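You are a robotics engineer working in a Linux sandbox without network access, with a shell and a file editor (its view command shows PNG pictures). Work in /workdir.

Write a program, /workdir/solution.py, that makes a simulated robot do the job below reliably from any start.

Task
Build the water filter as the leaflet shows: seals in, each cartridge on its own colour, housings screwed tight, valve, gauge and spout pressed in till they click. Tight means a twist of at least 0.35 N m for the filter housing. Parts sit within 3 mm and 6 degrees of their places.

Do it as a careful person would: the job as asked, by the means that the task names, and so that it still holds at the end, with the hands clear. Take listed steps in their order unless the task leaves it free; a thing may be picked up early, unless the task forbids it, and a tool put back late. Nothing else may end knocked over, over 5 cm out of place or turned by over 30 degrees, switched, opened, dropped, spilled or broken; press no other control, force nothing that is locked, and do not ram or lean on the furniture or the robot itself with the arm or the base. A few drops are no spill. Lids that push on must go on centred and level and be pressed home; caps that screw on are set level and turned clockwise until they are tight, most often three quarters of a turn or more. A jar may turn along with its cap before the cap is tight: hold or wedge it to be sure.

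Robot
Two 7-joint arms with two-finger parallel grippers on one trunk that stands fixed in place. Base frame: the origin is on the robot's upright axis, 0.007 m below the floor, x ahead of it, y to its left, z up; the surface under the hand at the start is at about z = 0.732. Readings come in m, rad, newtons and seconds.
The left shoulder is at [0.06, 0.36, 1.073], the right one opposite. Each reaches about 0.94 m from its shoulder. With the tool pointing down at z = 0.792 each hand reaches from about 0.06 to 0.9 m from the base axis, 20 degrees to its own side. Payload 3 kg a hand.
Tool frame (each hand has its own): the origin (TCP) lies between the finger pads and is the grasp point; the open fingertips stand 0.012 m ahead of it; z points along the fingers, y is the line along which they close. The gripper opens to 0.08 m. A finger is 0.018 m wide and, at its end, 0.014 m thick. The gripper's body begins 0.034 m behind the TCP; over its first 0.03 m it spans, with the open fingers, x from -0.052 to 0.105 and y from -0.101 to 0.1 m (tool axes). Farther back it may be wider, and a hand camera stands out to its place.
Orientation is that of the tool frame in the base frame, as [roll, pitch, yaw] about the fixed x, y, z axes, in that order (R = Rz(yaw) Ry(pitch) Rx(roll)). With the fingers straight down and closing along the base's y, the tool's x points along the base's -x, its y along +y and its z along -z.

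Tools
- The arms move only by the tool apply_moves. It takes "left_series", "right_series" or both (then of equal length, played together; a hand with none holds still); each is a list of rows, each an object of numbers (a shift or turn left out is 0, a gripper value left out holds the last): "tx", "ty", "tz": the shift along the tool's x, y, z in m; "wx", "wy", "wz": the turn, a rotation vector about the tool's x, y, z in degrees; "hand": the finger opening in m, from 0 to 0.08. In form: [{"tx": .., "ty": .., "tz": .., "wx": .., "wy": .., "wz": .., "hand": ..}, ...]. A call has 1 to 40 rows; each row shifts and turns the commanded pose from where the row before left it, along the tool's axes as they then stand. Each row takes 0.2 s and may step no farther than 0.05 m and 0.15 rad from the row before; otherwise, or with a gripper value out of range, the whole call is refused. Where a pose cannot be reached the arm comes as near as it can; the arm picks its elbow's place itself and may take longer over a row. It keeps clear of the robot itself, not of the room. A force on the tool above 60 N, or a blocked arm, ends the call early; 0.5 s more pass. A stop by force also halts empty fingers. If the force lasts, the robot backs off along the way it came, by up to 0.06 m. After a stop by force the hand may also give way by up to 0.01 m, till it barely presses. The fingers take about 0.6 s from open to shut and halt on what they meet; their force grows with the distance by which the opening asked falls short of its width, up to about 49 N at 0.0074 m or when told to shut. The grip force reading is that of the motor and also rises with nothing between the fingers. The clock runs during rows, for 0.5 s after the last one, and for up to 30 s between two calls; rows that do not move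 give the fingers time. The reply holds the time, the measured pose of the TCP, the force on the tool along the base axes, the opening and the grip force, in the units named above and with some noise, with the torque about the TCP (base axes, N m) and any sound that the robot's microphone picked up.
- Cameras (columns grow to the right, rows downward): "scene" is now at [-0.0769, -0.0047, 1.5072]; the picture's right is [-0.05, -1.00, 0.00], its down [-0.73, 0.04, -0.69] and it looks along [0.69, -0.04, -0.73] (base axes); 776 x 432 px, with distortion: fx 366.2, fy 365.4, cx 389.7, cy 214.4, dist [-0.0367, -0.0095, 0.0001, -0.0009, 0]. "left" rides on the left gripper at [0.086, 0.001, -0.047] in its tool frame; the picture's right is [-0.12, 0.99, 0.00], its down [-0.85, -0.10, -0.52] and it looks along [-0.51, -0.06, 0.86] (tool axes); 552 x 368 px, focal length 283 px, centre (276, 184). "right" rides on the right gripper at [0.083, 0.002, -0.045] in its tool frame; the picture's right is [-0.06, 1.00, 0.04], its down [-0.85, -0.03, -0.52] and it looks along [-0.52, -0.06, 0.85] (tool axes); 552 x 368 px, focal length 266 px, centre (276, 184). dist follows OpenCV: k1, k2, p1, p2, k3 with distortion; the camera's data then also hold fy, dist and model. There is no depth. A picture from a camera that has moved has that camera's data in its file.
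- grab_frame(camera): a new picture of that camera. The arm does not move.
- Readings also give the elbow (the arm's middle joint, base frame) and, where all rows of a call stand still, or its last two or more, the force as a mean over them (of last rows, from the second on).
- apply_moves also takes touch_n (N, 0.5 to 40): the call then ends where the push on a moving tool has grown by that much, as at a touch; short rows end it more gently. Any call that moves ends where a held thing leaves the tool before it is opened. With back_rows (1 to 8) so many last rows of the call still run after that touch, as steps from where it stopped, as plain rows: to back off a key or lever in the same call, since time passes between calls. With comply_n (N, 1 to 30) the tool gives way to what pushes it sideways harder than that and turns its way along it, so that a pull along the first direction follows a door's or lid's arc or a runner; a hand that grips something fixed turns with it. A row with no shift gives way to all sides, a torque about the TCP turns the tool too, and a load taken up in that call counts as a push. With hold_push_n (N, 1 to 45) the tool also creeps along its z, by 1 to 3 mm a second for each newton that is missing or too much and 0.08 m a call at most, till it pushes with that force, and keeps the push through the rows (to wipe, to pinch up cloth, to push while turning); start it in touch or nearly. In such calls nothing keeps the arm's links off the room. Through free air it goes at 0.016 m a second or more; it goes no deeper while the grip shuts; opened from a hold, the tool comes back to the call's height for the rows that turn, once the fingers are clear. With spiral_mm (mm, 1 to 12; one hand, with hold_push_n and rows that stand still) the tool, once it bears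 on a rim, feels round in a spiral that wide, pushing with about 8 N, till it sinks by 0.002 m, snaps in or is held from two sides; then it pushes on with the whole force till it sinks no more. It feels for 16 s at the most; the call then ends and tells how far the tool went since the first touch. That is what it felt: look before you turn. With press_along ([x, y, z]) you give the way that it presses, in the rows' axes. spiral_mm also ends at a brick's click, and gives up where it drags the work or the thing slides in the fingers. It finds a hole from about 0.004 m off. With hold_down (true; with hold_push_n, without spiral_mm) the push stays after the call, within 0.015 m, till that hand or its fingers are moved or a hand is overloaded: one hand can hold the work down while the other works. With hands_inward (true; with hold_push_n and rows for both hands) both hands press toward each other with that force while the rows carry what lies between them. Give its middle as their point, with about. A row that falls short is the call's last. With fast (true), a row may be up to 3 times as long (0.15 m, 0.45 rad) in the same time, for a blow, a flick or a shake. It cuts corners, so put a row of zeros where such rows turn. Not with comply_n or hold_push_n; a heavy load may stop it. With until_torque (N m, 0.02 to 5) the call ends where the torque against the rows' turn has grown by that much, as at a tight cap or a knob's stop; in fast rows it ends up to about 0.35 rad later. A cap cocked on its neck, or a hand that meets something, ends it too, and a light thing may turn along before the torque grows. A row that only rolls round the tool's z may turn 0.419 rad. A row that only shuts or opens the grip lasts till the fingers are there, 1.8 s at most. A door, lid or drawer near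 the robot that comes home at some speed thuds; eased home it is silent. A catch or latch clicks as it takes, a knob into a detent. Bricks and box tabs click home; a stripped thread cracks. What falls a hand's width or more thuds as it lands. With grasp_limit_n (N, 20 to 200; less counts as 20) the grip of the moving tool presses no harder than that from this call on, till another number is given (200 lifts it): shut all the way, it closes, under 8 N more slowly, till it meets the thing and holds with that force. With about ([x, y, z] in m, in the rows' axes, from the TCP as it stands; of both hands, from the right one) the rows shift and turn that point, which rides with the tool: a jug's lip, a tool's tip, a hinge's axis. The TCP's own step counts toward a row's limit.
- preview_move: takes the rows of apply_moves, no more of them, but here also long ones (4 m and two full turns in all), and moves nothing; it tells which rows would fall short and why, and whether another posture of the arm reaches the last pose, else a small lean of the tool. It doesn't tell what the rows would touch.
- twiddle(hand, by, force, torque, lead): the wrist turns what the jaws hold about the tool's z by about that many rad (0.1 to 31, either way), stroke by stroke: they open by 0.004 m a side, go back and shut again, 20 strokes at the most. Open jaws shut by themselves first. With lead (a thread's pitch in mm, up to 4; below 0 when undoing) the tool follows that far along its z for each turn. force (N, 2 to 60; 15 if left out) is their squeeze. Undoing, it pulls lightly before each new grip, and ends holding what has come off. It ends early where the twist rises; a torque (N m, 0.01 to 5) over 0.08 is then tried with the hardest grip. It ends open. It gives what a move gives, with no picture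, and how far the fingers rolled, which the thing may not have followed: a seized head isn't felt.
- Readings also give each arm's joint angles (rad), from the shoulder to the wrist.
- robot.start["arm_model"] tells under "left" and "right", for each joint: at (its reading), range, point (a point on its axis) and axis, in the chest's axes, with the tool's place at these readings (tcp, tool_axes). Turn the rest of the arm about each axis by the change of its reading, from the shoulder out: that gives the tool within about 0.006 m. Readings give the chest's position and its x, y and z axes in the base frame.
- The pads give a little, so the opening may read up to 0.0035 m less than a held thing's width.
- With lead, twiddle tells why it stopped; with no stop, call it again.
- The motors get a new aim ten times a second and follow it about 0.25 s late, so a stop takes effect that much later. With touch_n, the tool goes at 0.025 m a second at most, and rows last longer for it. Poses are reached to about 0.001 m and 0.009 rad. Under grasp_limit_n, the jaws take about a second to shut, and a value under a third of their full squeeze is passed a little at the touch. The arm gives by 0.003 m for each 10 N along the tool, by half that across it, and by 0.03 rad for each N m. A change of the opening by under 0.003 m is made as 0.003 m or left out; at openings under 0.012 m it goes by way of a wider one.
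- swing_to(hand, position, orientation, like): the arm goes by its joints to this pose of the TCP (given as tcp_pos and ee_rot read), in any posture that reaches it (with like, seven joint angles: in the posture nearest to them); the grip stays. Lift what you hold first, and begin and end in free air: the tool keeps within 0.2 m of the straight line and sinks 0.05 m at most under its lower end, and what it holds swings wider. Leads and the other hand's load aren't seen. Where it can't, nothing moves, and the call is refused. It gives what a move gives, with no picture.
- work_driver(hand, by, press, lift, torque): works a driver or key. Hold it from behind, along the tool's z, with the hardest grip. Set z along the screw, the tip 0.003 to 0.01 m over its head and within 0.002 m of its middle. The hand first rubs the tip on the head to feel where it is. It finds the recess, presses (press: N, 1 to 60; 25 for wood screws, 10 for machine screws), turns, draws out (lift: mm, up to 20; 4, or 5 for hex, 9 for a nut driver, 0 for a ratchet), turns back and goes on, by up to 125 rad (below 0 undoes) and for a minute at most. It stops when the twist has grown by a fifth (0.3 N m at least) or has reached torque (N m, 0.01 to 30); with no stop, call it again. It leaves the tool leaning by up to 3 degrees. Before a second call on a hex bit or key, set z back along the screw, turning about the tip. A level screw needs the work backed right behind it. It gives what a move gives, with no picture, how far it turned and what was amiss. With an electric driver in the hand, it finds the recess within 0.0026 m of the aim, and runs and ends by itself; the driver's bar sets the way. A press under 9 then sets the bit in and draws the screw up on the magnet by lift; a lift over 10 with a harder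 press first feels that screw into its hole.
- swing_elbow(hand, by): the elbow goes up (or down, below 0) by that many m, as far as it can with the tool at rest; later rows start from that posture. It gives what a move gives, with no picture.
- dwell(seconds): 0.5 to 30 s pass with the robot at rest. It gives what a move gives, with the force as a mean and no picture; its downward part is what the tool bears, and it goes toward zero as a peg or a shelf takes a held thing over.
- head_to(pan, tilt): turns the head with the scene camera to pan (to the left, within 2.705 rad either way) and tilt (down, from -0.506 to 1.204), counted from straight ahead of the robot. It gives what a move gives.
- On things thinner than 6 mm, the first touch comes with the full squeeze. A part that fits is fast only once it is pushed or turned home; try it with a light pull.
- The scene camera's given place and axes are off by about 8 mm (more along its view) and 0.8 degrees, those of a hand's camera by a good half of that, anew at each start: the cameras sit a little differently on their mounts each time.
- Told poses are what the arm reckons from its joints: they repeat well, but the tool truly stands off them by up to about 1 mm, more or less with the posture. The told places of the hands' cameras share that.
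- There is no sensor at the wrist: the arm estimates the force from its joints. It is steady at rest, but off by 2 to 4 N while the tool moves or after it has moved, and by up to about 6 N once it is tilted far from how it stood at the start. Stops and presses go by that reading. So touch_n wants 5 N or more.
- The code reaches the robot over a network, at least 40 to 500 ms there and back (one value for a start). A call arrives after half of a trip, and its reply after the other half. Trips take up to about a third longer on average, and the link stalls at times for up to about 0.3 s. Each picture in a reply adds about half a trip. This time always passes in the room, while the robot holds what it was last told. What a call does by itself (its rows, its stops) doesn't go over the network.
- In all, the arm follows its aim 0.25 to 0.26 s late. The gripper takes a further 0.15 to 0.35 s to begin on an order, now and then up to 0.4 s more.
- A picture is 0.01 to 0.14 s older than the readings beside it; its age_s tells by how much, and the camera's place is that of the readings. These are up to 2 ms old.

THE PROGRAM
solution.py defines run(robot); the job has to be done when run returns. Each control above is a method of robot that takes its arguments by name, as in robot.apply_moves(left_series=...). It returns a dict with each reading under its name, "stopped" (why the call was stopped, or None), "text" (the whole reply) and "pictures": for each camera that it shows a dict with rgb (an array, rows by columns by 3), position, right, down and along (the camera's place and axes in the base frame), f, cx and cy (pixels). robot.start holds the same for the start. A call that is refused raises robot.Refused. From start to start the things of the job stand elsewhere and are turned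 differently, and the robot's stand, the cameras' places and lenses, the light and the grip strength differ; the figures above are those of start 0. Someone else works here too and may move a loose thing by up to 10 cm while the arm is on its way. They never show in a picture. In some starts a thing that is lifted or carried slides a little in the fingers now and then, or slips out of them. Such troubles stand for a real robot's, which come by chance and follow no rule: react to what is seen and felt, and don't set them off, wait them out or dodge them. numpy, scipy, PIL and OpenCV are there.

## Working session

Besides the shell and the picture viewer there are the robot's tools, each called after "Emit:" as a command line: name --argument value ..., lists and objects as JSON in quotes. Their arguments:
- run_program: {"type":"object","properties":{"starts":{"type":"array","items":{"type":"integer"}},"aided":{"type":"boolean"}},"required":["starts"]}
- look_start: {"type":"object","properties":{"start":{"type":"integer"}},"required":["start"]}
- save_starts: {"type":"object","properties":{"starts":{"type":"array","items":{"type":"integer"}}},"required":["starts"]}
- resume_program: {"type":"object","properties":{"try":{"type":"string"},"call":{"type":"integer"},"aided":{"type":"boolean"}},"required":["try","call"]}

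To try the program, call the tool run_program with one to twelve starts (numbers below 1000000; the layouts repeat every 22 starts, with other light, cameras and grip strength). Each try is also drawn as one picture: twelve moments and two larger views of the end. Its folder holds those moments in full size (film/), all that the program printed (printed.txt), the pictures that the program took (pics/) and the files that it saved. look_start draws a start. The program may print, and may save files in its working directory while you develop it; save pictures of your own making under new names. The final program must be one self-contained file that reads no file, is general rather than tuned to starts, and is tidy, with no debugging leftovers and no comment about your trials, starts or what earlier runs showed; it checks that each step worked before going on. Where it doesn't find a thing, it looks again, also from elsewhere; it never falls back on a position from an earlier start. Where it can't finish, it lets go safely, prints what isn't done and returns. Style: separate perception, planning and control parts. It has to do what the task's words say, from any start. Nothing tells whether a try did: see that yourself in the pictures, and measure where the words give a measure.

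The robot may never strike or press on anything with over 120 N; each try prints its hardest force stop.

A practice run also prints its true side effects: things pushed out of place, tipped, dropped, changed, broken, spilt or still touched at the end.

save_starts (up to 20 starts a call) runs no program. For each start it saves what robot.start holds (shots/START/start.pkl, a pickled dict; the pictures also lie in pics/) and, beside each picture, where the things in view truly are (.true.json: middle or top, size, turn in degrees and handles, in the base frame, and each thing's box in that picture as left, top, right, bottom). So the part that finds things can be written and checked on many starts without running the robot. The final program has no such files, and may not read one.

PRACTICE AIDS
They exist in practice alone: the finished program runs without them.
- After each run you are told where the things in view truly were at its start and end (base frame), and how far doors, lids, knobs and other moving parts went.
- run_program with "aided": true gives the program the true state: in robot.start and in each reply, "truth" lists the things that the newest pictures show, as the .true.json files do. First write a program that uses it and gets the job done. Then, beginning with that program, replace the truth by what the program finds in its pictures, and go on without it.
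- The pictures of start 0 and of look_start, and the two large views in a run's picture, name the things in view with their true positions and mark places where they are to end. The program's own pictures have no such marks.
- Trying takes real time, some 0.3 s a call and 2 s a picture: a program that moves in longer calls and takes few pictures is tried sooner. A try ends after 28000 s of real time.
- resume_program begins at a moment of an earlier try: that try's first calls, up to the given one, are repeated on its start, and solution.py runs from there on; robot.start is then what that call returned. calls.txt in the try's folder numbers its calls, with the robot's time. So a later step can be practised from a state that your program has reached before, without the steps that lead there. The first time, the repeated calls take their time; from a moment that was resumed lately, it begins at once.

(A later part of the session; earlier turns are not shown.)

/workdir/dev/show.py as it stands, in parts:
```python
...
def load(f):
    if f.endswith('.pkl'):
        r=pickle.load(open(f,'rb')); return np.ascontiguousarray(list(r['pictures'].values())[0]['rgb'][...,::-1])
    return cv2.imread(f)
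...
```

```bash
cd /workdir && cat dev/meas.py dev/show_survey.py dev/show.py dev/load.py dev/fake.py dev/build.py dev/layouts.py; ls runs; cd dev; python layouts.py; python -c "
import pickle
d=pickle.load(open('../data/s7.pkl','rb'))
for t in d['truth']: print(t)
print(d['mounts'])
for c,p,l in d['views']: print(c,{k:v for k,v in p.items() if k!='rgb'},p['rgb'].shape)
"
```

```text
import sys,pickle; sys.path.insert(0,'/workdir/src'); sys.path.insert(0,'/workdir/dev')
from a_geom import *
from scipy.optimize import least_squares
np.set_printoptions(precision=4,suppress=True,linewidth=150)
class V:
    def __init__(s,f):
        r=pickle.load(open(f,'rb')); s.h=list(r['pictures'])[0]; c=r['pictures'][s.h]; s.rgb=c['rgb']; s.r=r
        s.T0=pose(c['position'],Rotation.from_matrix(np.array([c['right'],c['down'],c['along']]).T).as_matrix()); s.f=c['f']; s.c=np.array([c['cx'],c['cy']])
        s.img=cv2.GaussianBlur(np.sqrt(s.rgb.astype(np.float32)/255),(0,0),0.6); s.set(np.zeros(6))
    def set(s,d): s.T=s.T0@pose(d[:3],rotation(d[3:6])); s.Ti=inverse(s.T)
    def proj(s,P):
        q=apply(s.Ti,P); return s.f*q[...,:2]/q[...,2:]+s.c-0.5
    def ray(s,u): return unit(np.array([*((np.array(u)+0.5-s.c)/s.f),1]))@s.T[:3,:3].T
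def contour(model,T,v,step):
    eye=apply(inverse(T),v.T[:3,3]); PT=[m.contour(eye,step) for m in model]
    P=np.vstack([p for p,t in PT]); Tn=np.vstack([t for p,t in PT]); idx=np.concatenate([np.full(len(p),i) for i,(p,t) in enumerate(PT)])
    vis=np.ones(len(P),bool)
    for m in model:
        if m.colour is not None: vis&=m.first_hit(P,eye-P,0.0003)>1
    return P,Tn,vis,idx
def measure(v,P,Tn,R):
    u=v.proj(P); t=unit(v.proj(P+1e-3*Tn)-u); n=t[:,::-1]*[1,-1]
    s=np.arange(-R-1,R+1.01,0.5); prof=0
    for k in(-1,0,1):
        g=(u[:,None]+s[None,:,None]*n[:,None]+k*t[:,None]).astype(np.float32); prof=prof+cv2.remap(v.img,g[...,0],g[...,1],cv2.INTER_LINEAR)/3
    G=np.linalg.norm(prof[:,2:]-prof[:,:-2],axis=2); s=s[1:-1]
    pk=(G[:,1:-1]>=G[:,2:])&(G[:,1:-1]>=G[:,:-2]); sc=pk*G[:,1:-1]*np.exp(-0.5*(s[1:-1]/(0.7*R))**2); i=sc.argmax(1)+1; r=np.arange(len(u))
    a,b,c=G[r,i-1],G[r,i],G[r,i+1]; off=s[i]+0.5*np.clip(0.5*(a-c)/np.minimum(a-2*b+c,-1e-9),-1,1)
    w=np.clip(b/0.06,0,1)*(sc.max(1)>0)*(u[:,0]>4)*(u[:,0]<548)*(u[:,1]>4)*(u[:,1]<290)
    return u+off[:,None]*n,n,w
def fit(build,x0,sig,views,cams,freecam=False,Rs=(6,4,3,2,2,1.5),step=0.003):
    x=np.array(x0,float); x0=x.copy(); sig=np.array(sig,float); nx=len(x)
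    def unpack(z):
        if freecam:
            for k,h in enumerate(HANDS): cams[h]=z[nx+6*k:nx+6*k+6]
        for v in views: v.set(cams[v.h])
    z=np.r_[x,cams['left'],cams['right']] if freecam else x; z0=np.r_[x0,np.zeros(12)][:len(z)]; sg=np.r_[sig,[.005]*3,[.008]*3,[.005]*3,[.008]*3][:len(z)]
    for R in Rs:
        unpack(z); model,T=build(z[:nx]); obs=[]
        cnt=[]
        for v in views:
            P,Tn,vis,idx=contour(model,T,v,step); m,n,w=measure(v,apply(T,P),Tn@T[:3,:3].T,R); obs.append((m,n,w*vis))
        def res(zz):
            unpack(zz); model,T=build(zz[:nx]); out=[]
            for v,(m,n,w) in zip(views,obs):
                eye=apply(inverse(T),v.T[:3,3]); P=np.vstack([a.contour(eye,step)[0] for a in model])
                if len(P)!=len(m): return None
                out.append(((v.proj(apply(T,P))-m)*n).sum(1))
            return np.concatenate(out)
        W=np.concatenate([o[2] for o in obs]); r0=res(z); J=[]
        for k in range(len(z)):
            for e in (1e-6,-1e-6):
                r=res(z+e*np.eye(len(z))[k])
                if r is not None: break
            J.append((r-r0)/e)
        J=np.array(J).T; d=np.zeros(len(z))
        for it in range(8):
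            r=r0+J@d; w=W/(1+(r/(0.25*R))**2)
            d=np.linalg.solve(J.T@(J*w[:,None])+np.diag(1/sg**2),-J.T@(w*r0)-(z-z0)/sg**2)
        z=z+d
    unpack(z); print('rms',np.sqrt((w*r*r).sum()/w.sum()).round(3),'n',w.sum().round(),'of',(W>0).sum()); return z[:nx]
def draw(items,v,sc=3,pad=15,step=0.003):
    im=cv2.resize(v.rgb[...,::-1],None,fx=sc,fy=sc,interpolation=cv2.INTER_CUBIC); U=[]
    for model,T in items:
        P,Tn,vis,idx=contour(model,T,v,step); u=(v.proj(apply(T,P[vis]))+0.5)*sc-0.5; U.append(u)
        for p in u: cv2.circle(im,(int(round(p[0])),int(round(p[1]))),1,(0,255,0),-1)
    U=np.vstack(U); lo=np.maximum(U.min(0)-pad*sc,0).astype(int); hi=(U.max(0)+pad*sc).astype(int)
    return im[lo[1]:hi[1],lo[0]:hi[0]]
def sheet(ims,f,W=1600):
    rows=[];cur=[];w=0
    for im in ims:
        if im.size==0: continue
        im=im[:,:W]
        if w+im.shape[1]>W: rows.append(cur);cur=[];w=0
        cur.append(im);w+=im.shape[1]
    rows.append(cur); out=[]
    for r in rows:
        H=max(i.shape[0] for i in r); a=np.hstack([np.pad(i,((0,H-i.shape[0]),(0,0),(0,0))) for i in r]); out.append(np.pad(a,((0,0),(0,W-a.shape[1]),(0,0))))
    cv2.imwrite(f,np.vstack(out))
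def tri(obs):
    A=0;b=0
    for v,u in obs:
        d=v.ray(u); M=np.eye(3)-np.outer(d,d); A=A+M; b=b+M@v.T[:3,3]
    return np.linalg.solve(A,b)
def ortho(v,o,ex,ey,xr,yr,s=8,grid=10):
    xs=np.arange(xr[0]*s,xr[1]*s)/s; ys=np.arange(yr[1]*s,yr[0]*s,-1)/s; Xg,Yg=np.meshgrid(xs,ys)
    u=v.proj(np.array(o)+1e-3*(Xg[...,None]*np.array(ex)+Yg[...,None]*np.array(ey))).astype(np.float32)
    im=cv2.remap(np.ascontiguousarray(v.rgb[...,::-1]),u[...,0],u[...,1],cv2.INTER_CUBIC); im=(255*(im/255)**0.75).astype(np.uint8); ov=im.copy()
    for x in range(int(np.ceil(xr[0]/grid))*grid,xr[1],grid):
        c=int((x-xr[0])*s); cv2.line(ov,(c,0),(c,9999),(0,255,255),1); cv2.putText(im,str(x),(c+2,12),0,.4,(0,255,255))
    for y in range(int(np.ceil(yr[0]/grid))*grid,yr[1],grid):
        c=int((yr[1]-y)*s); cv2.line(ov,(0,c),(9999,c),(0,255,255),1); cv2.putText(im,str(y),(2,c-2),0,.4,(0,255,255))
    return cv2.addWeighted(im,.75,ov,.25,0)
import sys,pickle,cv2,numpy as np
d=pickle.load(open(sys.argv[1],'rb')); ims=[cv2.resize(p['rgb'][...,::-1],(552,368)) for c,p,_ in d['views']]
while len(ims)%3: ims.append(ims[0]*0)
cv2.imwrite(sys.argv[2],np.vstack([np.hstack(ims[i:i+3]) for i in range(0,len(ims),3)]))
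import sys,pickle,numpy as np,cv2
def load(f):
    if f.endswith('.pkl'):
        r=pickle.load(open(f,'rb')); return np.ascontiguousarray(list(r['pictures'].values())[0]['rgb'][...,::-1])
    return cv2.imread(f)
if __name__=='__main__':
    out=sys.argv[1]; sc=float(sys.argv[2]); nc=int(sys.argv[3]); fs=sys.argv[4:]
    ims=[]
    for f in fs:
        im=load(f); im=cv2.resize(im,(int(552*sc),int(368*sc)),interpolation=cv2.INTER_CUBIC if sc>1 else cv2.INTER_AREA)
        cv2.putText(im,f.split('/')[-1][:-4],(4,14),0,0.5,(0,255,255),1); ims.append(im)
    while len(ims)%nc: ims.append(ims[0]*0)
    cv2.imwrite(out,np.vstack([np.hstack(ims[i:i+nc]) for i in range(0,len(ims),nc)]))
import glob,sys,pickle,numpy as np
np.set_printoptions(precision=4,suppress=True,linewidth=170)
for f in sorted(glob.glob('/workdir/src/[a-y]_*.py')): exec(compile(open(f).read(),f,'exec'),globals())
"""kinematic stand-in for the robot"""
from load import *
class Fake:
    class Refused(Exception): pass
    def __init__(s,n):
        s.start=pickle.load(open(f'/workdir/shots/{n}/start.pkl','rb')); s.arms={h:Arm(s.start,h) for h in HANDS}
        s.q={h:np.array(s.start[h+'_joint angles']) for h in HANDS}; s.w={h:.08 for h in HANDS}; s.n=0
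    def reply(s):
        r=dict(s.start); s.n+=1
        for h in HANDS:
            T=s.arms[h].tool(s.q[h]); r[h+'_tcp_pos']=place(T); r[h+'_ee_rot']=Rotation.from_matrix(T[:3,:3]).as_euler('xyz'); r[h+'_joint angles']=s.q[h]; r[h+'_width']=s.w[h]
        return r
    def swing_to(s,hand,position,orientation,like): s.q[hand]=np.array(like); return s.reply()
    def apply_moves(s,**kw):
        for h in HANDS:
            for r in kw.get(h+'_series',[]):
                a=s.arms[h]; T=a.tool(s.q[h])@pose([r.get(k,0) for k in('tx','ty','tz')],rotation(np.radians([r.get(k,0) for k in('wx','wy','wz')])))
                Q=a.solve(T[None])[0]; s.q[h]=Q[np.nanargmin(norm(Q-s.q[h]))]; s.w[h]=r.get('hand',s.w[h])
        return s.reply()
    def grab_frame(s,camera): return {'pictures':s.start['pictures']}
"""build.py [extra files]: concatenates src into solution.py, with dev extras at the end"""
import glob,sys
s=''.join(open(f).read() for f in sorted(glob.glob('/workdir/src/[a-z]_*.py')))
for f in sys.argv[1:]: s+='\n\n'+open(f).read()
open('/workdir/solution.py','w').write(s); compile(s,'solution.py','exec'); print(len(s.splitlines()),'lines')
import json,glob,pickle
for s in range(22):
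    things={}
    for c in ('scene','left','right'):
        for t in json.load(open(f'shots/{s}/pics/000_{c}.true.json'))['things']:
            things[(t['name'],tuple(t['centre']))]=t
    print('== start',s)
    line=[]
    for (n,c),t in sorted(things.items()):
        if 'cup' in n: continue
        line.append(f"{n.split()[-1][:5] if 'cartr' not in n else n[:3]}({c[0]:.2f},{c[1]:.2f},{c[2]:.3f} y{t['yaw']:.0f} t{t['tilt']})")
    print('  '+' '.join(line))
002_start1
004_start0
005_start0
006_start11
007_start18
008_start18
009_start18
010_start18
011_start18
012_start18
013_start18
015_start0
015_start7
016_start19
016_start7
017_start0
017_start1
017_start10
017_start2
017_start3
017_start4
017_start5
017_start6
017_start8
017_start9
018_start11
018_start12
018_start13
018_start14
018_start15
018_start16
018_start17
018_start18
018_start20
018_start21
{'name': 'filter base', 'centre': [0.706, -0.168, 0.754], 'size': [0.27, 0.128, 0.05], 'yaw': 78.0, 'tilt': 0, 'foot_top_z': [0.729, 0.779]}
{'name': 'red seal', 'centre': [0.571, -0.271, 0.745], 'size': [0.057, 0.057, 0.004], 'yaw': -2.0, 'tilt': 0, 'foot_top_z': [0.743, 0.747]}
{'name': 'white sediment cartridge', 'centre': [0.459, -0.43, 0.779], 'size': [0.04, 0.038, 0.1], 'yaw': 79.0, 'tilt': 0, 'foot_top_z': [0.729, 0.829]}
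{'name': 'red seal', 'centre': [0.572, -0.187, 0.745], 'size': [0.057, 0.057, 0.004], 'yaw': -172.0, 'tilt': 0, 'foot_top_z': [0.743, 0.747]}
{'name': 'black carbon cartridge', 'centre': [0.811, -0.203, 0.779], 'size': [0.04, 0.038, 0.1], 'yaw': 144.0, 'tilt': 0, 'foot_top_z': [0.729, 0.829]}
{'name': 'red seal', 'centre': [0.569, -0.102, 0.745], 'size': [0.057, 0.057, 0.004], 'yaw': -11.0, 'tilt': 0, 'foot_top_z': [0.743, 0.747]}
{'name': 'orange mineral cartridge', 'centre': [0.578, -0.355, 0.779], 'size': [0.04, 0.038, 0.1], 'yaw': -11.0, 'tilt': 0, 'foot_top_z': [0.729, 0.829]}
{'name': 'filter housing', 'centre': [0.851, -0.067, 0.757], 'size': [0.058, 0.057, 0.128], 'yaw': 9.0, 'tilt': 90, 'foot_top_z': [0.729, 0.786]}
{'name': 'filter housing', 'centre': [0.634, 0.303, 0.757], 'size': [0.058, 0.057, 0.128], 'yaw': 99.0, 'tilt': 90, 'foot_top_z': [0.729, 0.786]}
{'name': 'filter housing', 'centre': [0.385, 0.172, 0.757], 'size': [0.058, 0.057, 0.128], 'yaw': -78.0, 'tilt': 90, 'foot_top_z': [0.729, 0.786]}
{'name': 'inlet valve', 'centre': [0.739, 0.105, 0.737], 'size': [0.033, 0.018, 0.053], 'yaw': -90.0, 'tilt': 90, 'foot_top_z': [0.725, 0.748]}
{'name': 'pressure gauge', 'centre': [0.824, 0.087, 0.742], 'size': [0.034, 0.034, 0.044], 'yaw': -59.0, 'tilt': 66, 'foot_top_z': [0.715, 0.769]}
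{'name': 'swan neck spout', 'centre': [0.499, 0.154, 0.812], 'size': [0.073, 0.018, 0.156], 'yaw': 108.0, 'tilt': 3, 'foot_top_z': [0.732, 0.891]}
{'name': 'leaflet', 'centre': [0.4, -0.718, 0.862], 'size': [0.42, 0.193, 0.265], 'yaw': 95.0, 'tilt': 0, 'foot_top_z': [0.729, 0.994]}
{'name': 'fittings block', 'centre': [0.575, 0.146, 0.74], 'size': [0.06, 0.2, 0.022], 'yaw': 108.0, 'tilt': 0, 'foot_top_z': [0.729, 0.751]}
{'name': 'leaflet', 'centre': [0.396, -0.145, 0.862], 'size': [0.42, 0.193, 0.265], 'yaw': 93.0, 'tilt': 0, 'foot_top_z': [0.729, 0.994]}
{'name': 'seal rest', 'centre': [0.569, -0.19, 0.736], 'size': [0.25, 0.026, 0.014], 'yaw': 91.0, 'tilt': 0, 'foot_top_z': [0.729, 0.743]}
{'name': 'chilli cup', 'centre': [0.599, -0.494, 0.746], 'size': [0.05, 0.05, 0.034], 'yaw': 150.0, 'tilt': 0, 'foot_top_z': [0.729, 0.763]}
{'name': 'cardamom cup', 'centre': [0.711, -0.43, 0.746], 'size': [0.05, 0.05, 0.034], 'yaw': -171.0, 'tilt': 0, 'foot_top_z': [0.729, 0.763]}
{'name': 'salt cup', 'centre': [0.646, -0.566, 0.746], 'size': [0.05, 0.05, 0.034], 'yaw': -13.0, 'tilt': 0, 'foot_top_z': [0.729, 0.763]}
{'left': array([[ 8.48947376e-02, -8.26513021e-01, -5.56479209e-01,
         8.61997892e-02],
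       [ 9.96387068e-01,  6.90831084e-02,  4.93997433e-02,
         5.63145637e-04],
       [-2.38621751e-03, -5.58662466e-01,  8.29391678e-01,
        -4.72996746e-02],
       [ 0.00000000e+00,  0.00000000e+00,  0.00000000e+00,
         1.00000000e+00]]), 'right': array([[-0.06071146, -0.79072897, -0.60914843,  0.08990146],
       [ 0.9978853 , -0.03388698, -0.05546703, -0.00359218],
       [ 0.02321719, -0.61122775,  0.79111415, -0.04859788],
       [ 0.        ,  0.        ,  0.        ,  1.        ]])}
scene {'position': array([-0.0832, -0.0138,  1.4999]), 'right': array([-0.1685, -0.9857,  0.    ]), 'down': array([-0.7723,  0.1321, -0.6214]), 'along': array([ 0.6125, -0.1047, -0.7835]), 'f': 387.3, 'cx': 395.2, 'cy': 221.5, 'fy': 386.8, 'dist': array([-0.0581, -0.0067, -0.0003, -0.    ,  0.    ]), 'model': 'radial', 'age_s': 0.025} (432, 776, 3)
left {'position': array([0.2671, 0.32  , 1.2352]), 'right': array([-0.6666,  0.7057, -0.2401]), 'down': array([0.6636, 0.7085, 0.2398]), 'along': array([ 3.393e-01,  5.000e-04, -9.407e-01]), 'f': 309.7, 'cx': 276.0, 'cy': 184.0, 'age_s': 0.023} (368, 552, 3)
left {'position': array([0.7999, 0.3208, 1.1603]), 'right': array([-1.e-04, -1.e+00,  4.e-03]), 'down': array([-1.0e+00,  1.0e-04, -4.5e-03]), 'along': array([ 0.0045, -0.004 , -1.    ]), 'f': 309.7, 'cx': 276.0, 'cy': 184.0, 'age_s': 0.022} (368, 552, 3)
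left {'position': array([0.7995, 0.0596, 1.1603]), 'right': array([ 2.6e-03, -1.0e+00, -4.0e-04]), 'down': array([-1.    , -0.0026, -0.0034]), 'along': array([ 3.4e-03,  4.0e-04, -1.0e+00]), 'f': 309.7, 'cx': 276.0, 'cy': 184.0, 'age_s': 0.015} (368, 552, 3)
left {'position': array([0.4502, 0.06  , 1.1601]), 'right': array([-9.0e-04,  1.0e+00, -1.7e-03]), 'down': array([1.e+00, 9.e-04, 3.e-04]), 'along': array([ 3.0e-04, -1.7e-03, -1.0e+00]), 'f': 309.7, 'cx': 276.0, 'cy': 184.0, 'age_s': 0.041} (368, 552, 3)
right {'position': array([ 0.2803, -0.4706,  1.2349]), 'right': array([-0.6996,  0.7003, -0.1416]), 'down': array([0.6395, 0.7022, 0.313 ]), 'along': array([ 0.3186,  0.1285, -0.9391]), 'f': 270.5, 'cx': 276.0, 'cy': 184.0, 'age_s': 0.033} (368, 552, 3)
right {'position': array([ 0.6698, -0.5303,  1.2342]), 'right': array([-0.642 , -0.6849, -0.3446]), 'down': array([-0.7266,  0.6869, -0.0113]), 'along': array([ 0.2444,  0.2432, -0.9387]), 'f': 270.5, 'cx': 276.0, 'cy': 184.0, 'age_s': 0.032} (368, 552, 3)
right {'position': array([ 0.7285, -0.3111,  1.2345]), 'right': array([-0.6667, -0.6707, -0.3253]), 'down': array([-0.7323,  0.6707,  0.1181]), 'along': array([ 0.1389,  0.3169, -0.9382]), 'f': 270.5, 'cx': 276.0, 'cy': 184.0, 'age_s': 0.023} (368, 552, 3)
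right {'position': array([ 0.6339, -0.1409,  1.2355]), 'right': array([ 0.0014, -1.    , -0.005 ]), 'down': array([-0.94  , -0.0031,  0.3411]), 'along': array([-0.3412,  0.0042, -0.94  ]), 'f': 270.5, 'cx': 276.0, 'cy': 184.0, 'age_s': 0.027} (368, 552, 3)Traceback (most recent call last):
  File "/workdir/dev/layouts.py", line 5, in <module>
    for t in json.load(open(f'shots/{s}/pics/000_{c}.true.json'))['things']:
                       ~~~~^^^^^^^^^^^^^^^^^^^^^^^^^^^^^^^^^^^^^
FileNotFoundError: [Errno 2] No such file or directory: 'shots/0/pics/000_scene.true.json'
```

```bash
cd /workdir/dev && python show_survey.py ../data/s0.pkl a.png && python show_survey.py ../data/s7.pkl b.png
```

```text
(no output)
```

View /workdir/dev/a.png

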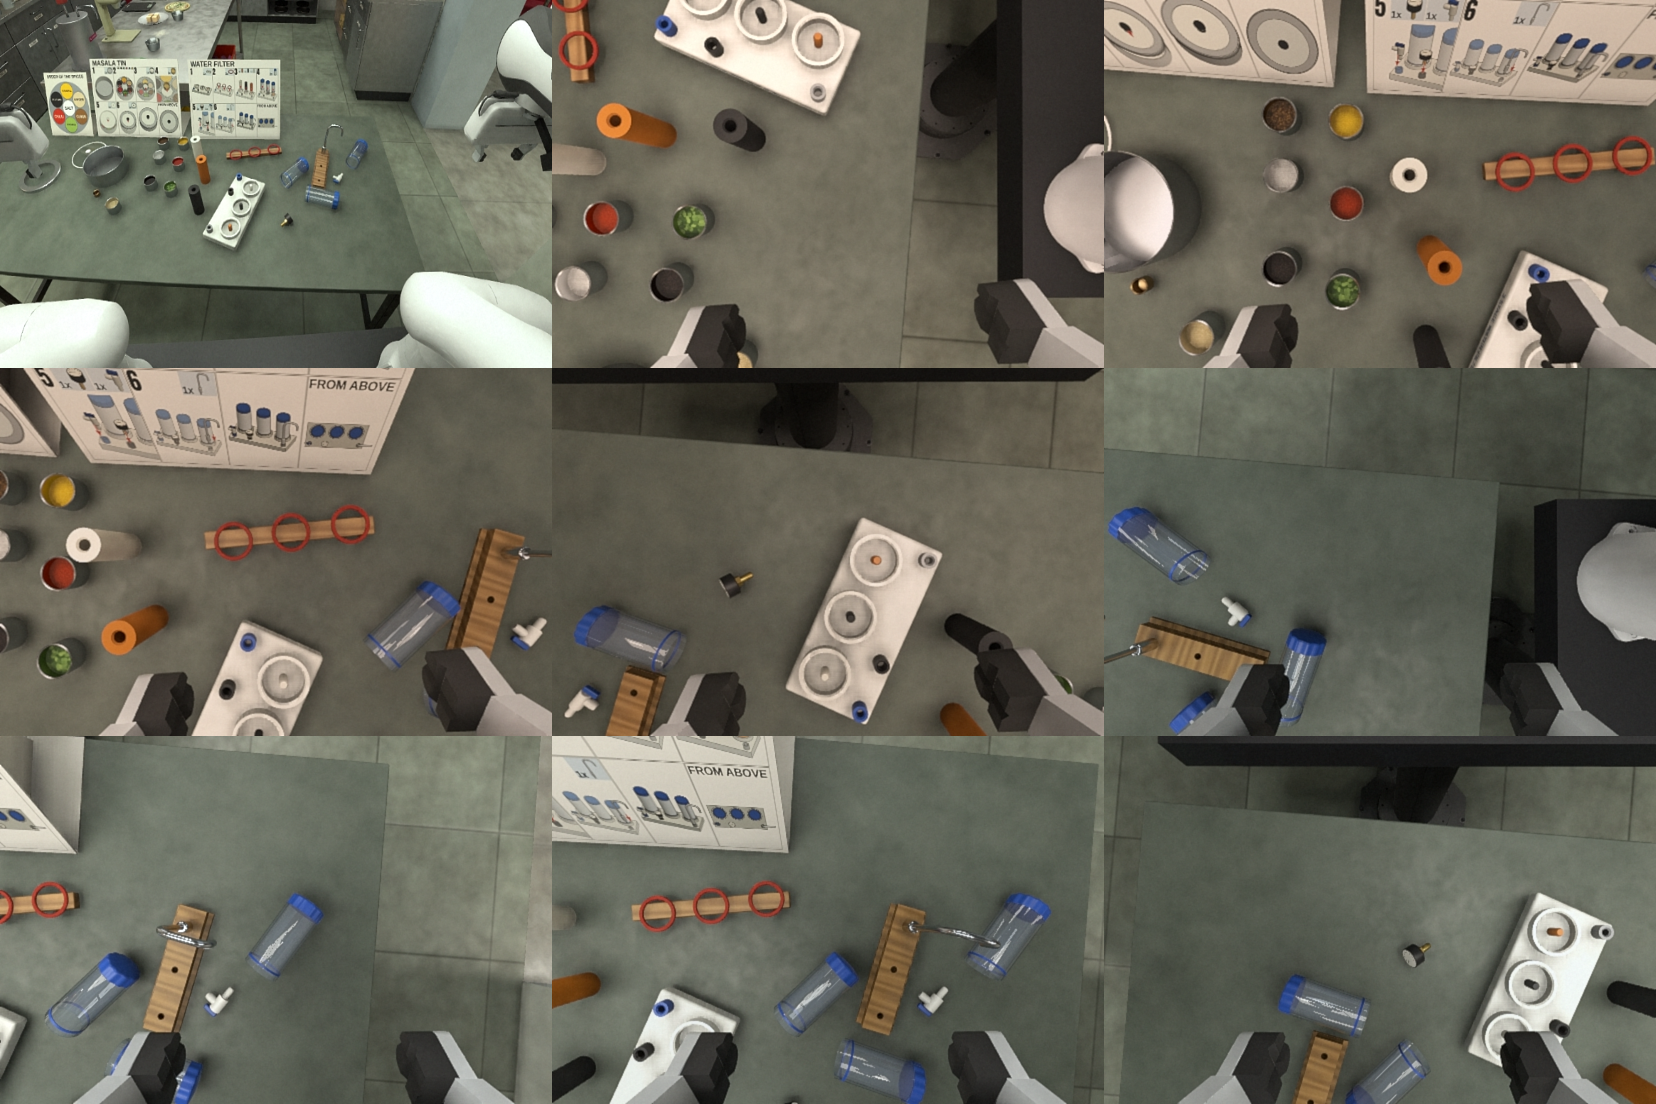

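View /workdir/dev/b.png

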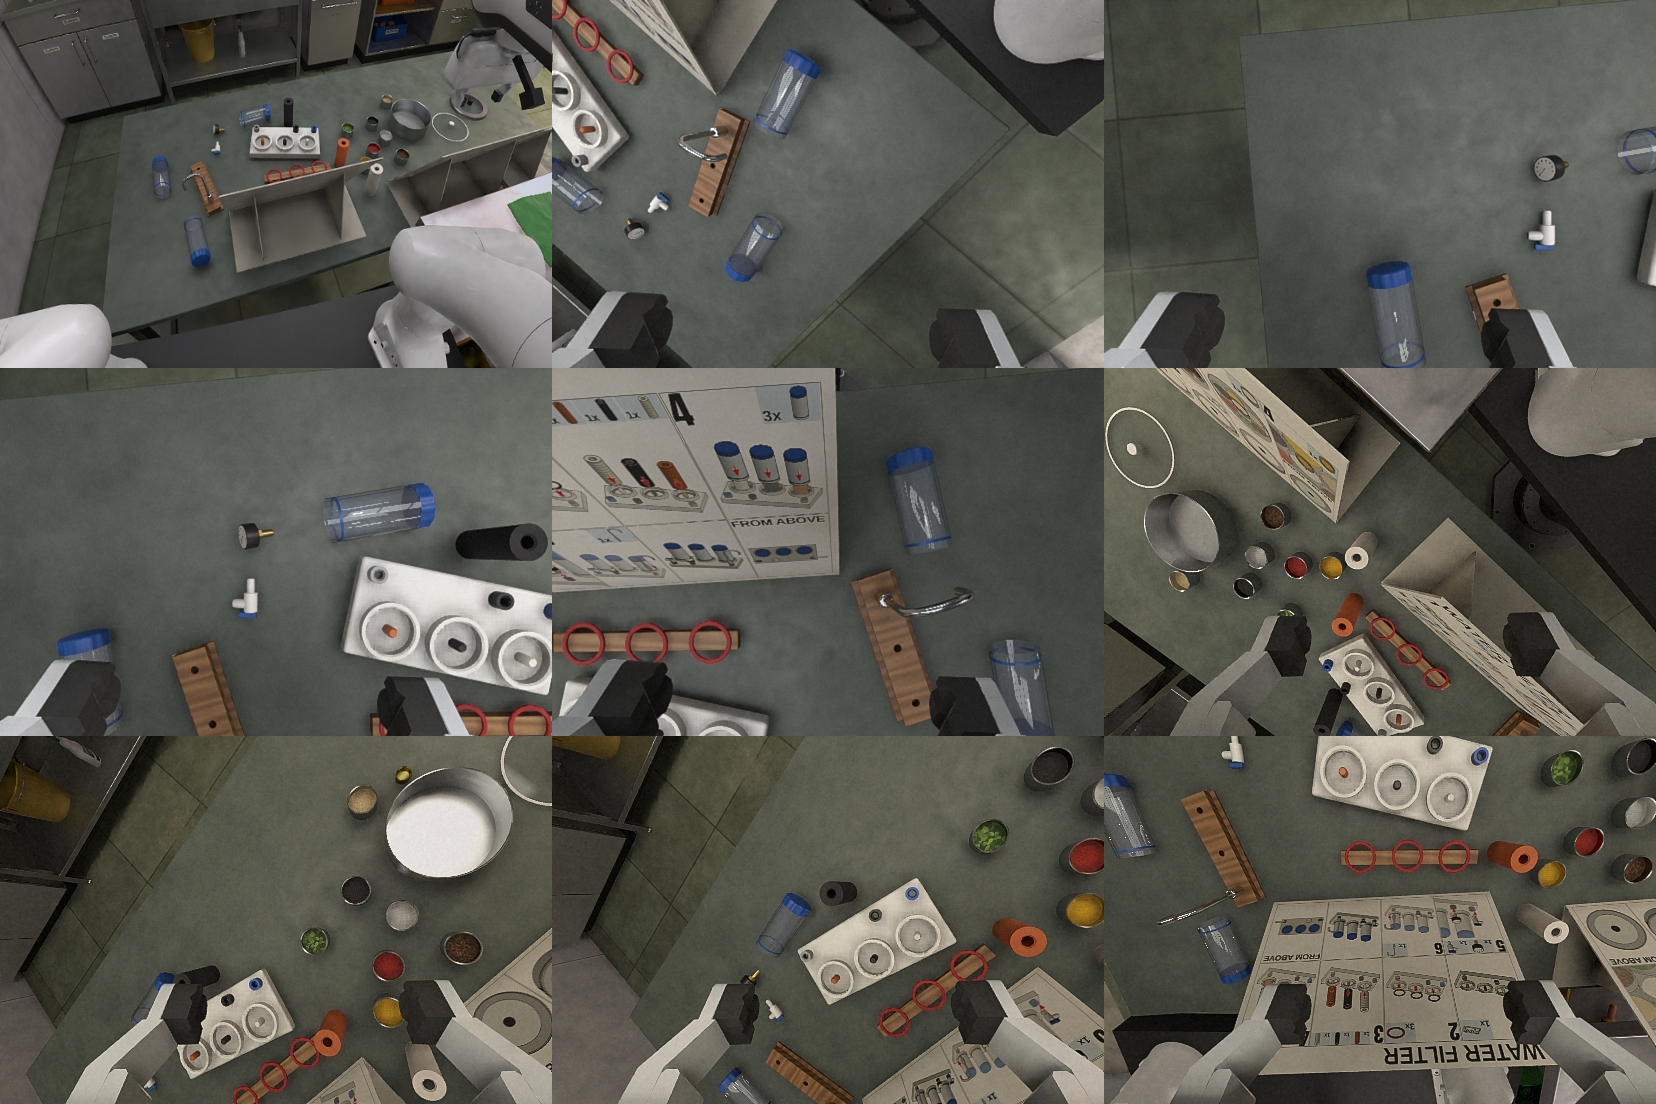

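```bash
cd /workdir && python dev/layouts.py; ls runs/010_start18 runs/004_start0 runs/005_start0 | head -80
```

```text
== start 0
  bla(0.56,0.25,0.782 y-127 t0) base(0.55,0.11,0.757 y156 t0) housi(0.58,-0.22,0.761 y-19 t90) housi(0.69,-0.13,0.761 y43 t90) housi(0.78,-0.42,0.761 y54 t90) block(0.73,-0.24,0.743 y-107 t0) valve(0.68,-0.31,0.740 y-130 t90) ora(0.70,0.25,0.782 y111 t0) gauge(0.50,-0.07,0.745 y140 t66) seal(0.81,0.12,0.748 y16 t0) seal(0.83,0.04,0.748 y-172 t0) seal(0.84,-0.05,0.748 y169 t0) spout(0.79,-0.29,0.815 y-107 t3) whi(0.81,0.29,0.782 y-25 t0)
== start 1
  bla(0.72,0.34,0.767 y-125 t0) base(0.54,0.08,0.742 y6 t0) housi(0.43,0.26,0.781 y-160 t0) housi(0.44,-0.20,0.745 y81 t90) housi(0.48,-0.11,0.745 y98 t90) block(0.69,-0.21,0.728 y-109 t0) valve(0.60,-0.24,0.724 y98 t90) ora(0.73,-0.07,0.767 y159 t0) gauge(0.84,-0.18,0.729 y101 t66) seal(0.77,0.00,0.733 y179 t0) seal(0.78,0.10,0.733 y172 t0) seal(0.79,0.17,0.733 y-174 t0) spout(0.74,-0.26,0.799 y-109 t3) whi(0.67,0.29,0.767 y157 t0)
== start 2
  bla(0.72,0.39,0.784 y-147 t0) base(0.57,0.21,0.759 y-119 t0) housi(0.48,0.01,0.762 y-79 t90) housi(0.54,-0.18,0.762 y3 t90) housi(0.76,-0.18,0.762 y58 t90) block(0.76,-0.11,0.745 y-97 t0) valve(0.75,-0.06,0.744 y69 t90) ora(0.81,0.37,0.784 y-50 t0) gauge(0.75,0.02,0.747 y33 t66) seal(0.75,0.11,0.750 y-21 t0) seal(0.77,0.20,0.750 y-4 t0) seal(0.79,0.28,0.750 y154 t0) spout(0.82,-0.15,0.817 y-97 t3) whi(0.55,0.43,0.784 y-177 t0)
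== start 3
  bla(0.85,-0.01,0.782 y67 t0) base(0.53,-0.20,0.757 y174 t0) housi(0.64,-0.00,0.796 y147 t0) housi(0.72,-0.39,0.760 y-130 t90) housi(0.80,-0.53,0.760 y-29 t90) block(0.64,-0.48,0.743 y-113 t0) valve(0.61,-0.56,0.740 y-94 t90) ora(0.61,-0.32,0.782 y-133 t0) gauge(0.46,-0.36,0.745 y-2 t66) seal(0.76,-0.25,0.748 y-17 t0) seal(0.78,-0.17,0.748 y-17 t0) seal(0.81,-0.09,0.748 y-17 t0) spout(0.69,-0.53,0.815 y-113 t3) whi(0.71,0.03,0.782 y-141 t0)
== start 4
  bla(0.72,0.06,0.781 y33 t0) base(0.66,-0.16,0.756 y-89 t0) housi(0.46,-0.41,0.760 y-4 t90) housi(0.57,-0.34,0.760 y44 t90) housi(0.76,-0.37,0.760 y-107 t90) valve(0.69,-0.45,0.739 y-97 t90) ora(0.54,-0.04,0.781 y24 t0) gauge(0.51,-0.53,0.749 y-114 t92) seal(0.81,-0.24,0.747 y10 t0) seal(0.81,-0.16,0.747 y-1 t0) seal(0.83,-0.07,0.747 y-168 t0) spout(0.78,-0.57,0.814 y-103 t3) whi(0.82,0.04,0.781 y112 t0)
== start 5
  bla(0.59,0.22,0.781 y123 t0) base(0.56,0.06,0.756 y-170 t0) housi(0.49,-0.09,0.760 y124 t90) housi(0.63,-0.22,0.760 y88 t90) housi(0.84,-0.17,0.760 y-164 t90) valve(0.77,-0.41,0.739 y27 t90) ora(0.71,0.23,0.781 y-135 t0) gauge(0.68,-0.11,0.744 y132 t66) seal(0.74,0.14,0.747 y30 t0) seal(0.78,0.06,0.747 y-174 t0) seal(0.81,-0.01,0.747 y-158 t0) spout(0.84,-0.33,0.814 y-81 t3) whi(0.78,0.20,0.781 y-83 t0)
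== start 6
  bla(0.44,0.01,0.768 y-37 t0) base(0.63,-0.11,0.743 y-108 t0) housi(0.39,-0.31,0.746 y-90 t90) housi(0.46,-0.17,0.746 y5 t90) housi(0.58,-0.56,0.746 y-104 t90) block(0.68,-0.41,0.729 y-94 t0) valve(0.66,-0.32,0.726 y-95 t90) ora(0.55,0.14,0.768 y-153 t0) gauge(0.56,-0.32,0.731 y-73 t66) seal(0.72,-0.20,0.734 y145 t0) seal(0.75,-0.12,0.734 y-28 t0) seal(0.78,-0.04,0.734 y-35 t0) rest(0.74,-0.13,0.725 y-112 t0) spout(0.74,-0.44,0.801 y-94 t3) whi(0.70,0.06,0.768 y111 t0)
== start 7
  bla(0.81,-0.20,0.779 y144 t0) base(0.71,-0.17,0.754 y78 t0) housi(0.39,0.17,0.757 y-78 t90) housi(0.63,0.30,0.757 y99 t90) housi(0.85,-0.07,0.757 y9 t90) block(0.57,0.15,0.740 y108 t0) valve(0.74,0.10,0.737 y-90 t90) leafl(0.40,-0.14,0.862 y93 t0) ora(0.58,-0.35,0.779 y-11 t0) gauge(0.82,0.09,0.742 y-59 t66) seal(0.57,-0.10,0.745 y-11 t0) seal(0.57,-0.27,0.745 y-2 t0) seal(0.57,-0.19,0.745 y-172 t0) rest(0.57,-0.19,0.736 y91 t0) spout(0.50,0.15,0.812 y108 t3) whi(0.46,-0.43,0.779 y79 t0)
== start 8
  bla(0.93,-0.35,0.781 y39 t0) base(0.72,-0.17,0.756 y88 t0) housi(0.42,0.15,0.759 y-94 t90) housi(0.69,0.28,0.759 y-58 t90) housi(0.79,0.04,0.759 y97 t90) block(0.65,0.14,0.742 y102 t0) valve(0.64,0.07,0.739 y-72 t90) leafl(0.42,-0.18,0.864 y95 t0) ora(0.59,-0.33,0.781 y5 t0) gauge(0.50,0.24,0.744 y-105 t65) seal(0.56,-0.06,0.747 y177 t0) seal(0.58,-0.15,0.747 y-7 t0) seal(0.61,-0.24,0.747 y-155 t0) spout(0.58,0.15,0.814 y102 t3) whi(0.88,-0.10,0.781 y-63 t0)
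== start 9
  bla(0.78,-0.40,0.782 y16 t0) base(0.71,-0.17,0.757 y97 t0) housi(0.57,0.03,0.760 y124 t90) housi(0.68,0.32,0.760 y-131 t90) housi(0.81,0.12,0.760 y159 t90) block(0.56,0.14,0.743 y93 t0) valve(0.41,0.14,0.739 y19 t90) leafl(0.39,-0.16,0.864 y90 t0) ora(0.57,-0.34,0.782 y117 t0) gauge(0.67,0.06,0.744 y101 t66) seal(0.57,-0.24,0.748 y-23 t0) seal(0.58,-0.15,0.748 y-170 t0) seal(0.58,-0.07,0.748 y6 t0) rest(0.58,-0.15,0.739 y85 t0) spout(0.49,0.17,0.814 y93 t3) whi(0.86,-0.27,0.782 y172 t0)
== start 10
  bla(0.86,-0.15,0.767 y41 t0) base(0.59,0.01,0.742 y-14 t0) housi(0.70,0.15,0.781 y175 t0) housi(0.78,-0.13,0.746 y-9 t90) housi(0.95,-0.21,0.746 y-105 t90) valve(0.71,-0.23,0.725 y165 t90) ora(0.70,0.27,0.767 y149 t0) gauge(0.65,-0.16,0.734 y-25 t92) seal(0.77,0.21,0.733 y-155 t0) seal(0.77,0.12,0.733 y-152 t0) seal(0.79,0.04,0.733 y-11 t0) spout(0.83,-0.30,0.800 y-74 t3) whi(0.54,0.22,0.767 y165 t0)
== start 11
  bla(0.71,-0.12,0.767 y96 t0) base(0.53,0.08,0.742 y-12 t0) housi(0.51,-0.11,0.746 y108 t90) housi(0.53,0.29,0.781 y175 t0) housi(0.87,-0.17,0.746 y32 t90) block(0.64,-0.22,0.728 y-125 t0) valve(0.52,-0.05,0.725 y-162 t90) ora(0.72,0.33,0.767 y117 t0) gauge(0.77,-0.19,0.730 y-127 t66) seal(0.71,0.05,0.733 y-172 t0) seal(0.73,0.14,0.733 y-43 t0) seal(0.75,0.21,0.733 y3 t0) spout(0.68,-0.29,0.800 y-125 t3) whi(0.80,0.11,0.767 y-126 t0)
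== start 12
  bla(0.77,-0.27,0.784 y-88 t0) base(0.45,-0.04,0.759 y-93 t0) housi(0.49,-0.33,0.762 y-129 t90) housi(0.67,-0.23,0.762 y-170 t90) housi(0.72,0.19,0.798 y-176 t0) block(0.67,-0.41,0.745 y-90 t0) valve(0.66,-0.09,0.741 y-98 t90) ora(0.67,0.09,0.784 y166 t0) gauge(0.56,-0.27,0.746 y-140 t66) seal(0.72,-0.04,0.750 y144 t0) seal(0.76,0.03,0.750 y-13 t0) seal(0.80,0.11,0.750 y-12 t0) spout(0.73,-0.45,0.816 y-90 t3) whi(0.60,0.18,0.784 y-81 t0)
== start 13
  bla(0.94,-0.16,0.783 y-109 t0) base(0.79,-0.05,0.758 y121 t0) housi(0.58,0.08,0.797 y16 t0) housi(0.69,0.11,0.762 y120 t90) housi(0.90,0.18,0.762 y78 t90) block(0.64,0.22,0.744 y94 t0) valve(0.66,0.32,0.741 y-148 t90) leafl(0.54,-0.25,0.866 y106 t0) ora(0.74,-0.26,0.783 y31 t0) gauge(0.75,0.28,0.746 y151 t66) seal(0.62,-0.02,0.749 y-168 t0) seal(0.66,-0.10,0.749 y-119 t0) seal(0.70,-0.18,0.749 y32 t0) rest(0.66,-0.10,0.740 y117 t0) spout(0.57,0.25,0.816 y94 t3) whi(0.92,0.10,0.783 y178 t0)
== start 14
  bla(0.74,0.17,0.785 y155 t0) base(0.49,-0.03,0.760 y-55 t0) housi(0.52,0.20,0.799 y174 t0) housi(0.66,-0.45,0.763 y-151 t90) housi(0.69,-0.18,0.763 y-9 t90) block(0.72,-0.32,0.746 y-92 t0) valve(0.78,-0.20,0.743 y64 t90) ora(0.60,-0.24,0.785 y-178 t0) gauge(0.48,-0.26,0.748 y2 t66) seal(0.76,0.09,0.751 y-174 t0) seal(0.78,0.00,0.751 y18 t0) seal(0.80,-0.08,0.751 y-145 t0) spout(0.79,-0.35,0.818 y-92 t3) whi(0.65,0.20,0.785 y-59 t0)
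== start 15
  bla(0.56,0.19,0.779 y76 t0) base(0.54,0.06,0.754 y18 t0) housi(0.46,-0.28,0.757 y48 t90) housi(0.59,-0.10,0.757 y99 t90) housi(0.74,-0.20,0.757 y73 t90) block(0.70,-0.28,0.740 y-93 t0) valve(0.69,-0.36,0.737 y43 t90) ora(0.69,0.25,0.779 y-83 t0) gauge(0.57,-0.20,0.742 y-44 t66) seal(0.74,0.06,0.745 y-33 t0) seal(0.74,-0.10,0.745 y-167 t0) seal(0.74,-0.01,0.745 y-165 t0) spout(0.77,-0.32,0.812 y-93 t3) whi(0.59,0.28,0.779 y-166 t0)
== start 16
  bla(0.52,-0.34,0.768 y-94 t0) base(0.79,-0.29,0.743 y3 t0) housi(0.31,0.12,0.746 y171 t90) housi(0.69,-0.03,0.746 y40 t90) housi(0.84,0.03,0.746 y-136 t90) block(0.59,0.10,0.729 y108 t0) valve(0.74,0.21,0.725 y-115 t90) ora(0.67,-0.41,0.768 y-137 t0) gauge(0.69,-0.15,0.731 y-163 t65) seal(0.55,-0.18,0.734 y37 t0) seal(0.58,-0.27,0.734 y-129 t0) seal(0.61,-0.34,0.734 y6 t0) rest(0.58,-0.26,0.725 y110 t0) spout(0.52,0.11,0.800 y108 t3) whi(0.80,-0.42,0.768 y-172 t0)
== start 17
  bla(0.44,0.29,0.777 y-145 t0) base(0.68,0.19,0.752 y-84 t0) housi(0.49,0.11,0.755 y157 t90) housi(0.50,-0.06,0.755 y18 t90) housi(0.63,-0.04,0.755 y58 t90) valve(0.86,-0.23,0.735 y56 t90) ora(0.62,0.38,0.777 y32 t0) gauge(0.79,-0.00,0.740 y-56 t65) seal(0.79,0.30,0.743 y29 t0) seal(0.80,0.22,0.743 y166 t0) seal(0.80,0.14,0.743 y-9 t0) spout(0.91,-0.09,0.810 y-69 t3) whi(0.82,0.48,0.777 y7 t0)
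== start 18
  bla(0.75,0.28,0.766 y26 t0) base(0.48,0.16,0.741 y-17 t0) housi(0.44,-0.26,0.744 y-77 t90) housi(0.63,-0.05,0.744 y70 t90) housi(0.82,-0.10,0.780 y152 t0) block(0.68,-0.19,0.727 y-90 t0) valve(0.42,-0.03,0.724 y-168 t90) ora(0.67,0.33,0.766 y112 t0) gauge(0.74,-0.09,0.729 y-68 t66) seal(0.71,0.01,0.732 y-166 t0) seal(0.71,0.10,0.732 y-22 t0) seal(0.72,0.19,0.732 y-15 t0) spout(0.75,-0.22,0.799 y-90 t3) whi(0.59,0.33,0.766 y53 t0)
== start 19
  bla(0.88,0.04,0.769 y151 t0) base(0.76,-0.08,0.744 y118 t0) housi(0.53,0.35,0.747 y106 t90) housi(0.69,0.13,0.747 y107 t90) housi(0.93,0.12,0.747 y-92 t90) block(0.62,0.22,0.730 y95 t0) valve(0.86,0.22,0.727 y-118 t90) leafl(0.47,-0.15,0.852 y99 t0) ora(0.68,-0.30,0.769 y-179 t0) gauge(0.57,0.11,0.732 y18 t66) seal(0.58,-0.01,0.735 y-153 t0) seal(0.60,-0.10,0.735 y7 t0) seal(0.62,-0.17,0.735 y22 t0) rest(0.60,-0.10,0.726 y103 t0) spout(0.55,0.24,0.802 y95 t3) whi(0.76,-0.27,0.769 y164 t0)
== start 20
  bla(0.64,-0.29,0.774 y-179 t0) base(0.88,-0.16,0.749 y-77 t0) housi(0.38,0.09,0.752 y-117 t90) housi(0.63,-0.07,0.752 y39 t90) housi(0.75,0.07,0.752 y174 t90) block(0.57,0.07,0.735 y110 t0) valve(0.48,-0.04,0.732 y-55 t90) ora(0.70,-0.17,0.774 y78 t0) gauge(0.67,0.19,0.737 y-111 t66) seal(0.53,-0.15,0.740 y-167 t0) seal(0.54,-0.23,0.740 y15 t0) seal(0.55,-0.32,0.740 y177 t0) spout(0.50,0.08,0.807 y110 t3) whi(0.52,-0.41,0.774 y55 t0)
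== start 21
  bla(0.54,0.27,0.775 y-173 t0) base(0.43,0.06,0.750 y79 t0) housi(0.39,-0.20,0.753 y-55 t90) housi(0.59,0.03,0.753 y41 t90) housi(0.60,0.14,0.753 y-155 t90) block(0.72,-0.18,0.736 y-112 t0) valve(0.51,-0.33,0.732 y-68 t90) ora(0.76,0.23,0.775 y49 t0) gauge(0.55,-0.17,0.737 y-173 t66) seal(0.74,-0.06,0.741 y-167 t0) seal(0.75,0.11,0.741 y165 t0) seal(0.75,0.03,0.741 y17 t0) spout(0.77,-0.23,0.807 y-112 t3) whi(0.66,0.27,0.775 y3 t0)
runs/004_start0:
base.pkl
calls.txt
film.png
gauge.pkl
hous.pkl
leaf.pkl
leaf0.pkl
leaf1.pkl
leaf2.pkl
leaf3.pkl
printed.txt
solution.py
valve.pkl

runs/005_start0:
Lb0.pkl
Lb1.pkl
Lb2.pkl
Lb3.pkl
Lb4.pkl
Lb5.pkl
Lb6.pkl
Rb0.pkl
Rb1.pkl
Rb2.pkl
Rb3.pkl
Rb4.pkl
Rb5.pkl
Rb6.pkl
calls.txt
cart0.pkl
film.png
hand0.pkl
hand1.pkl
hand2.pkl
hand3.pkl
hand4.pkl
own0.pkl
own1.pkl
printed.txt
seal0.pkl
solution.py
spout0.pkl
spout1.pkl

runs/010_start18:
calls.txt
d.pkl
film.png
printed.txt
solution.py
```

```bash
cd /workdir/dev && cat > c0.py <<'E'
from load import *
for n in range(22):
    d=pickle.load(open(f'../data/s{n}.pkl','rb')); out=[]
    tz=[t for t in d['truth'] if 'base' in t['name']][0]['foot_top_z'][0]
    X,Y=np.meshgrid(np.arange(.42,.85,.01),np.arange(-.4,.35,.01)); P=np.stack([X,Y,X*0+tz],-1).reshape(-1,3)
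    for c,p,l in d['views'][1:]:
        q=(P-p['position'])@np.array([p['right'],p['down'],p['along']]).T; u=(p['f']*q[:,:2]/q[:,2:]+[276,184]).astype(int)
        ok=(u[:,0]>0)&(u[:,0]<552)&(u[:,1]>0)&(u[:,1]<240)
        m=np.median(p['rgb'][u[ok,1],u[ok,0]],0); out.append('%3d,%3d,%3d'%tuple(m))
    print('%2d'%n,' | '.join(out))
E
python c0.py; python - <<'E'
import pickle,cv2,numpy as np
ims=[]
for n in range(22):
    d=pickle.load(open(f'/workdir/data/s{n}.pkl','rb'))
    for k in (3,7): ims.append(cv2.resize(d['views'][k][1]['rgb'][...,::-1],(276,184),interpolation=cv2.INTER_AREA))
while len(ims)%6: ims.append(ims[0]*0)
cv2.imwrite('/workdir/dev/a.png',np.vstack([np.hstack(ims[i:i+6]) for i in range(0,len(ims),6)]))
E
```

```text
 0 118,112, 95 |  96, 91, 77 |  94, 88, 74 |  96, 91, 78 |  87, 93, 82 | 116,120,107 |  98, 96, 85 |  99,104, 92
 1 119,118,110 | 107,105, 95 | 108,104, 92 | 102,100, 90 |  96, 91, 83 |  94, 90, 83 |  90, 85, 75 |  92, 86, 78
 2  84, 84, 69 |  82, 80, 65 |  85, 83, 69 |  84, 84, 70 |  77, 77, 70 |  84, 83, 76 |  86, 84, 75 |  80, 79, 72
 3 103,105, 93 |  94, 96, 86 |  92, 92, 81 |  97, 99, 88 |  84, 84, 78 |  83, 80, 72 |  83, 76, 69 | 105,105, 97
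 4 144,129,111 | 136,123,106 | 120,103, 89 | 152,136,119 | 134,125,120 | 147,133,126 | 146,128,118 | 150,138,133
 5  91, 90, 91 |  82, 80, 78 |  88, 84, 85 | 106,106,110 | 118,125,113 | 114,120,110 | 109,110,100 |  86, 91, 82
 6  94, 98, 90 |  95, 99, 91 |  91, 93, 85 |  84, 87, 82 |  99, 95, 83 | 121,112,100 | 120,109, 95 |  77, 74, 65
 7  96,100, 93 |  97,102, 96 |  88, 93, 88 |  81, 83, 78 |  82, 80, 68 |  88, 89, 77 |  91, 88, 76 |  79, 78, 66
 8  98,109,102 |  88, 99, 93 |  99,109,101 | 101,114,112 |  97, 90, 82 |  96, 97, 90 |  85, 82, 80 | 108,100, 92
 9  89, 80, 77 |  95, 85, 83 |  92, 83, 81 |  97, 85, 81 |  85, 86, 79 |  86, 88, 82 |  85, 89, 84 |  96, 97, 90
10  68, 62, 56 |  68, 59, 52 |  58, 51, 45 |  65, 59, 53 |  99, 87, 73 |  91, 79, 65 |  81, 71, 59 |  85, 75, 62
11  67, 70, 61 |  72, 72, 61 |  65, 67, 59 |  77, 80, 70 |  81, 83, 74 |  82, 84, 76 |  69, 70, 62 |  76, 79, 72
12 110,112, 97 |  97, 97, 86 |  99,100, 87 | 111,113,101 | 110,104, 96 | 114,108, 98 |  96, 90, 82 | 126,119,112
13 129,117,101 | 128,116,101 | 137,123,105 | 130,116, 99 |  84, 79, 68 | 112,104, 93 | 104, 99, 88 | 102, 99, 88
14  86, 90, 91 |  79, 80, 79 |  82, 85, 83 |  88, 92, 94 | 106,105,103 |  92, 90, 86 |  87, 83, 80 |  86, 85, 81
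15  70, 65, 56 |  69, 64, 55 |  65, 61, 53 |  64, 60, 53 |  75, 71, 65 |  74, 69, 62 |  77, 70, 63 |  85, 81, 74
16 115,109, 98 | 114,109, 99 | 113,108, 98 |  88, 85, 75 | 103,106, 98 | 176,171,163 | 108,110,102 | 117,118,111
17  38, 42, 31 |  40, 44, 31 |  38, 43, 31 |  37, 42, 31 |  82, 81, 67 |  81, 81, 66 |  71, 69, 56 |  75, 74, 62
18 107,110, 96 |  91, 91, 80 |  90, 92, 80 | 101,103, 91 | 106,103, 93 | 111,107, 97 | 100, 92, 83 | 115,111,103
19  93, 87, 78 | 100, 94, 86 |  92, 86, 78 |  88, 82, 73 |  88, 85, 85 | 109, 97, 95 |  91, 88, 88 | 163,150,147
20  83, 89, 83 |  85, 92, 86 |  83, 89, 85 |  83, 89, 81 |  80, 79, 72 |  95, 95, 89 |  83, 84, 78 |  82, 81, 73
21 106,107, 88 | 102,104, 85 | 106,105, 85 | 103,105, 88 | 100, 99, 81 | 110,106, 85 |  94, 89, 73 | 114,111, 93
```

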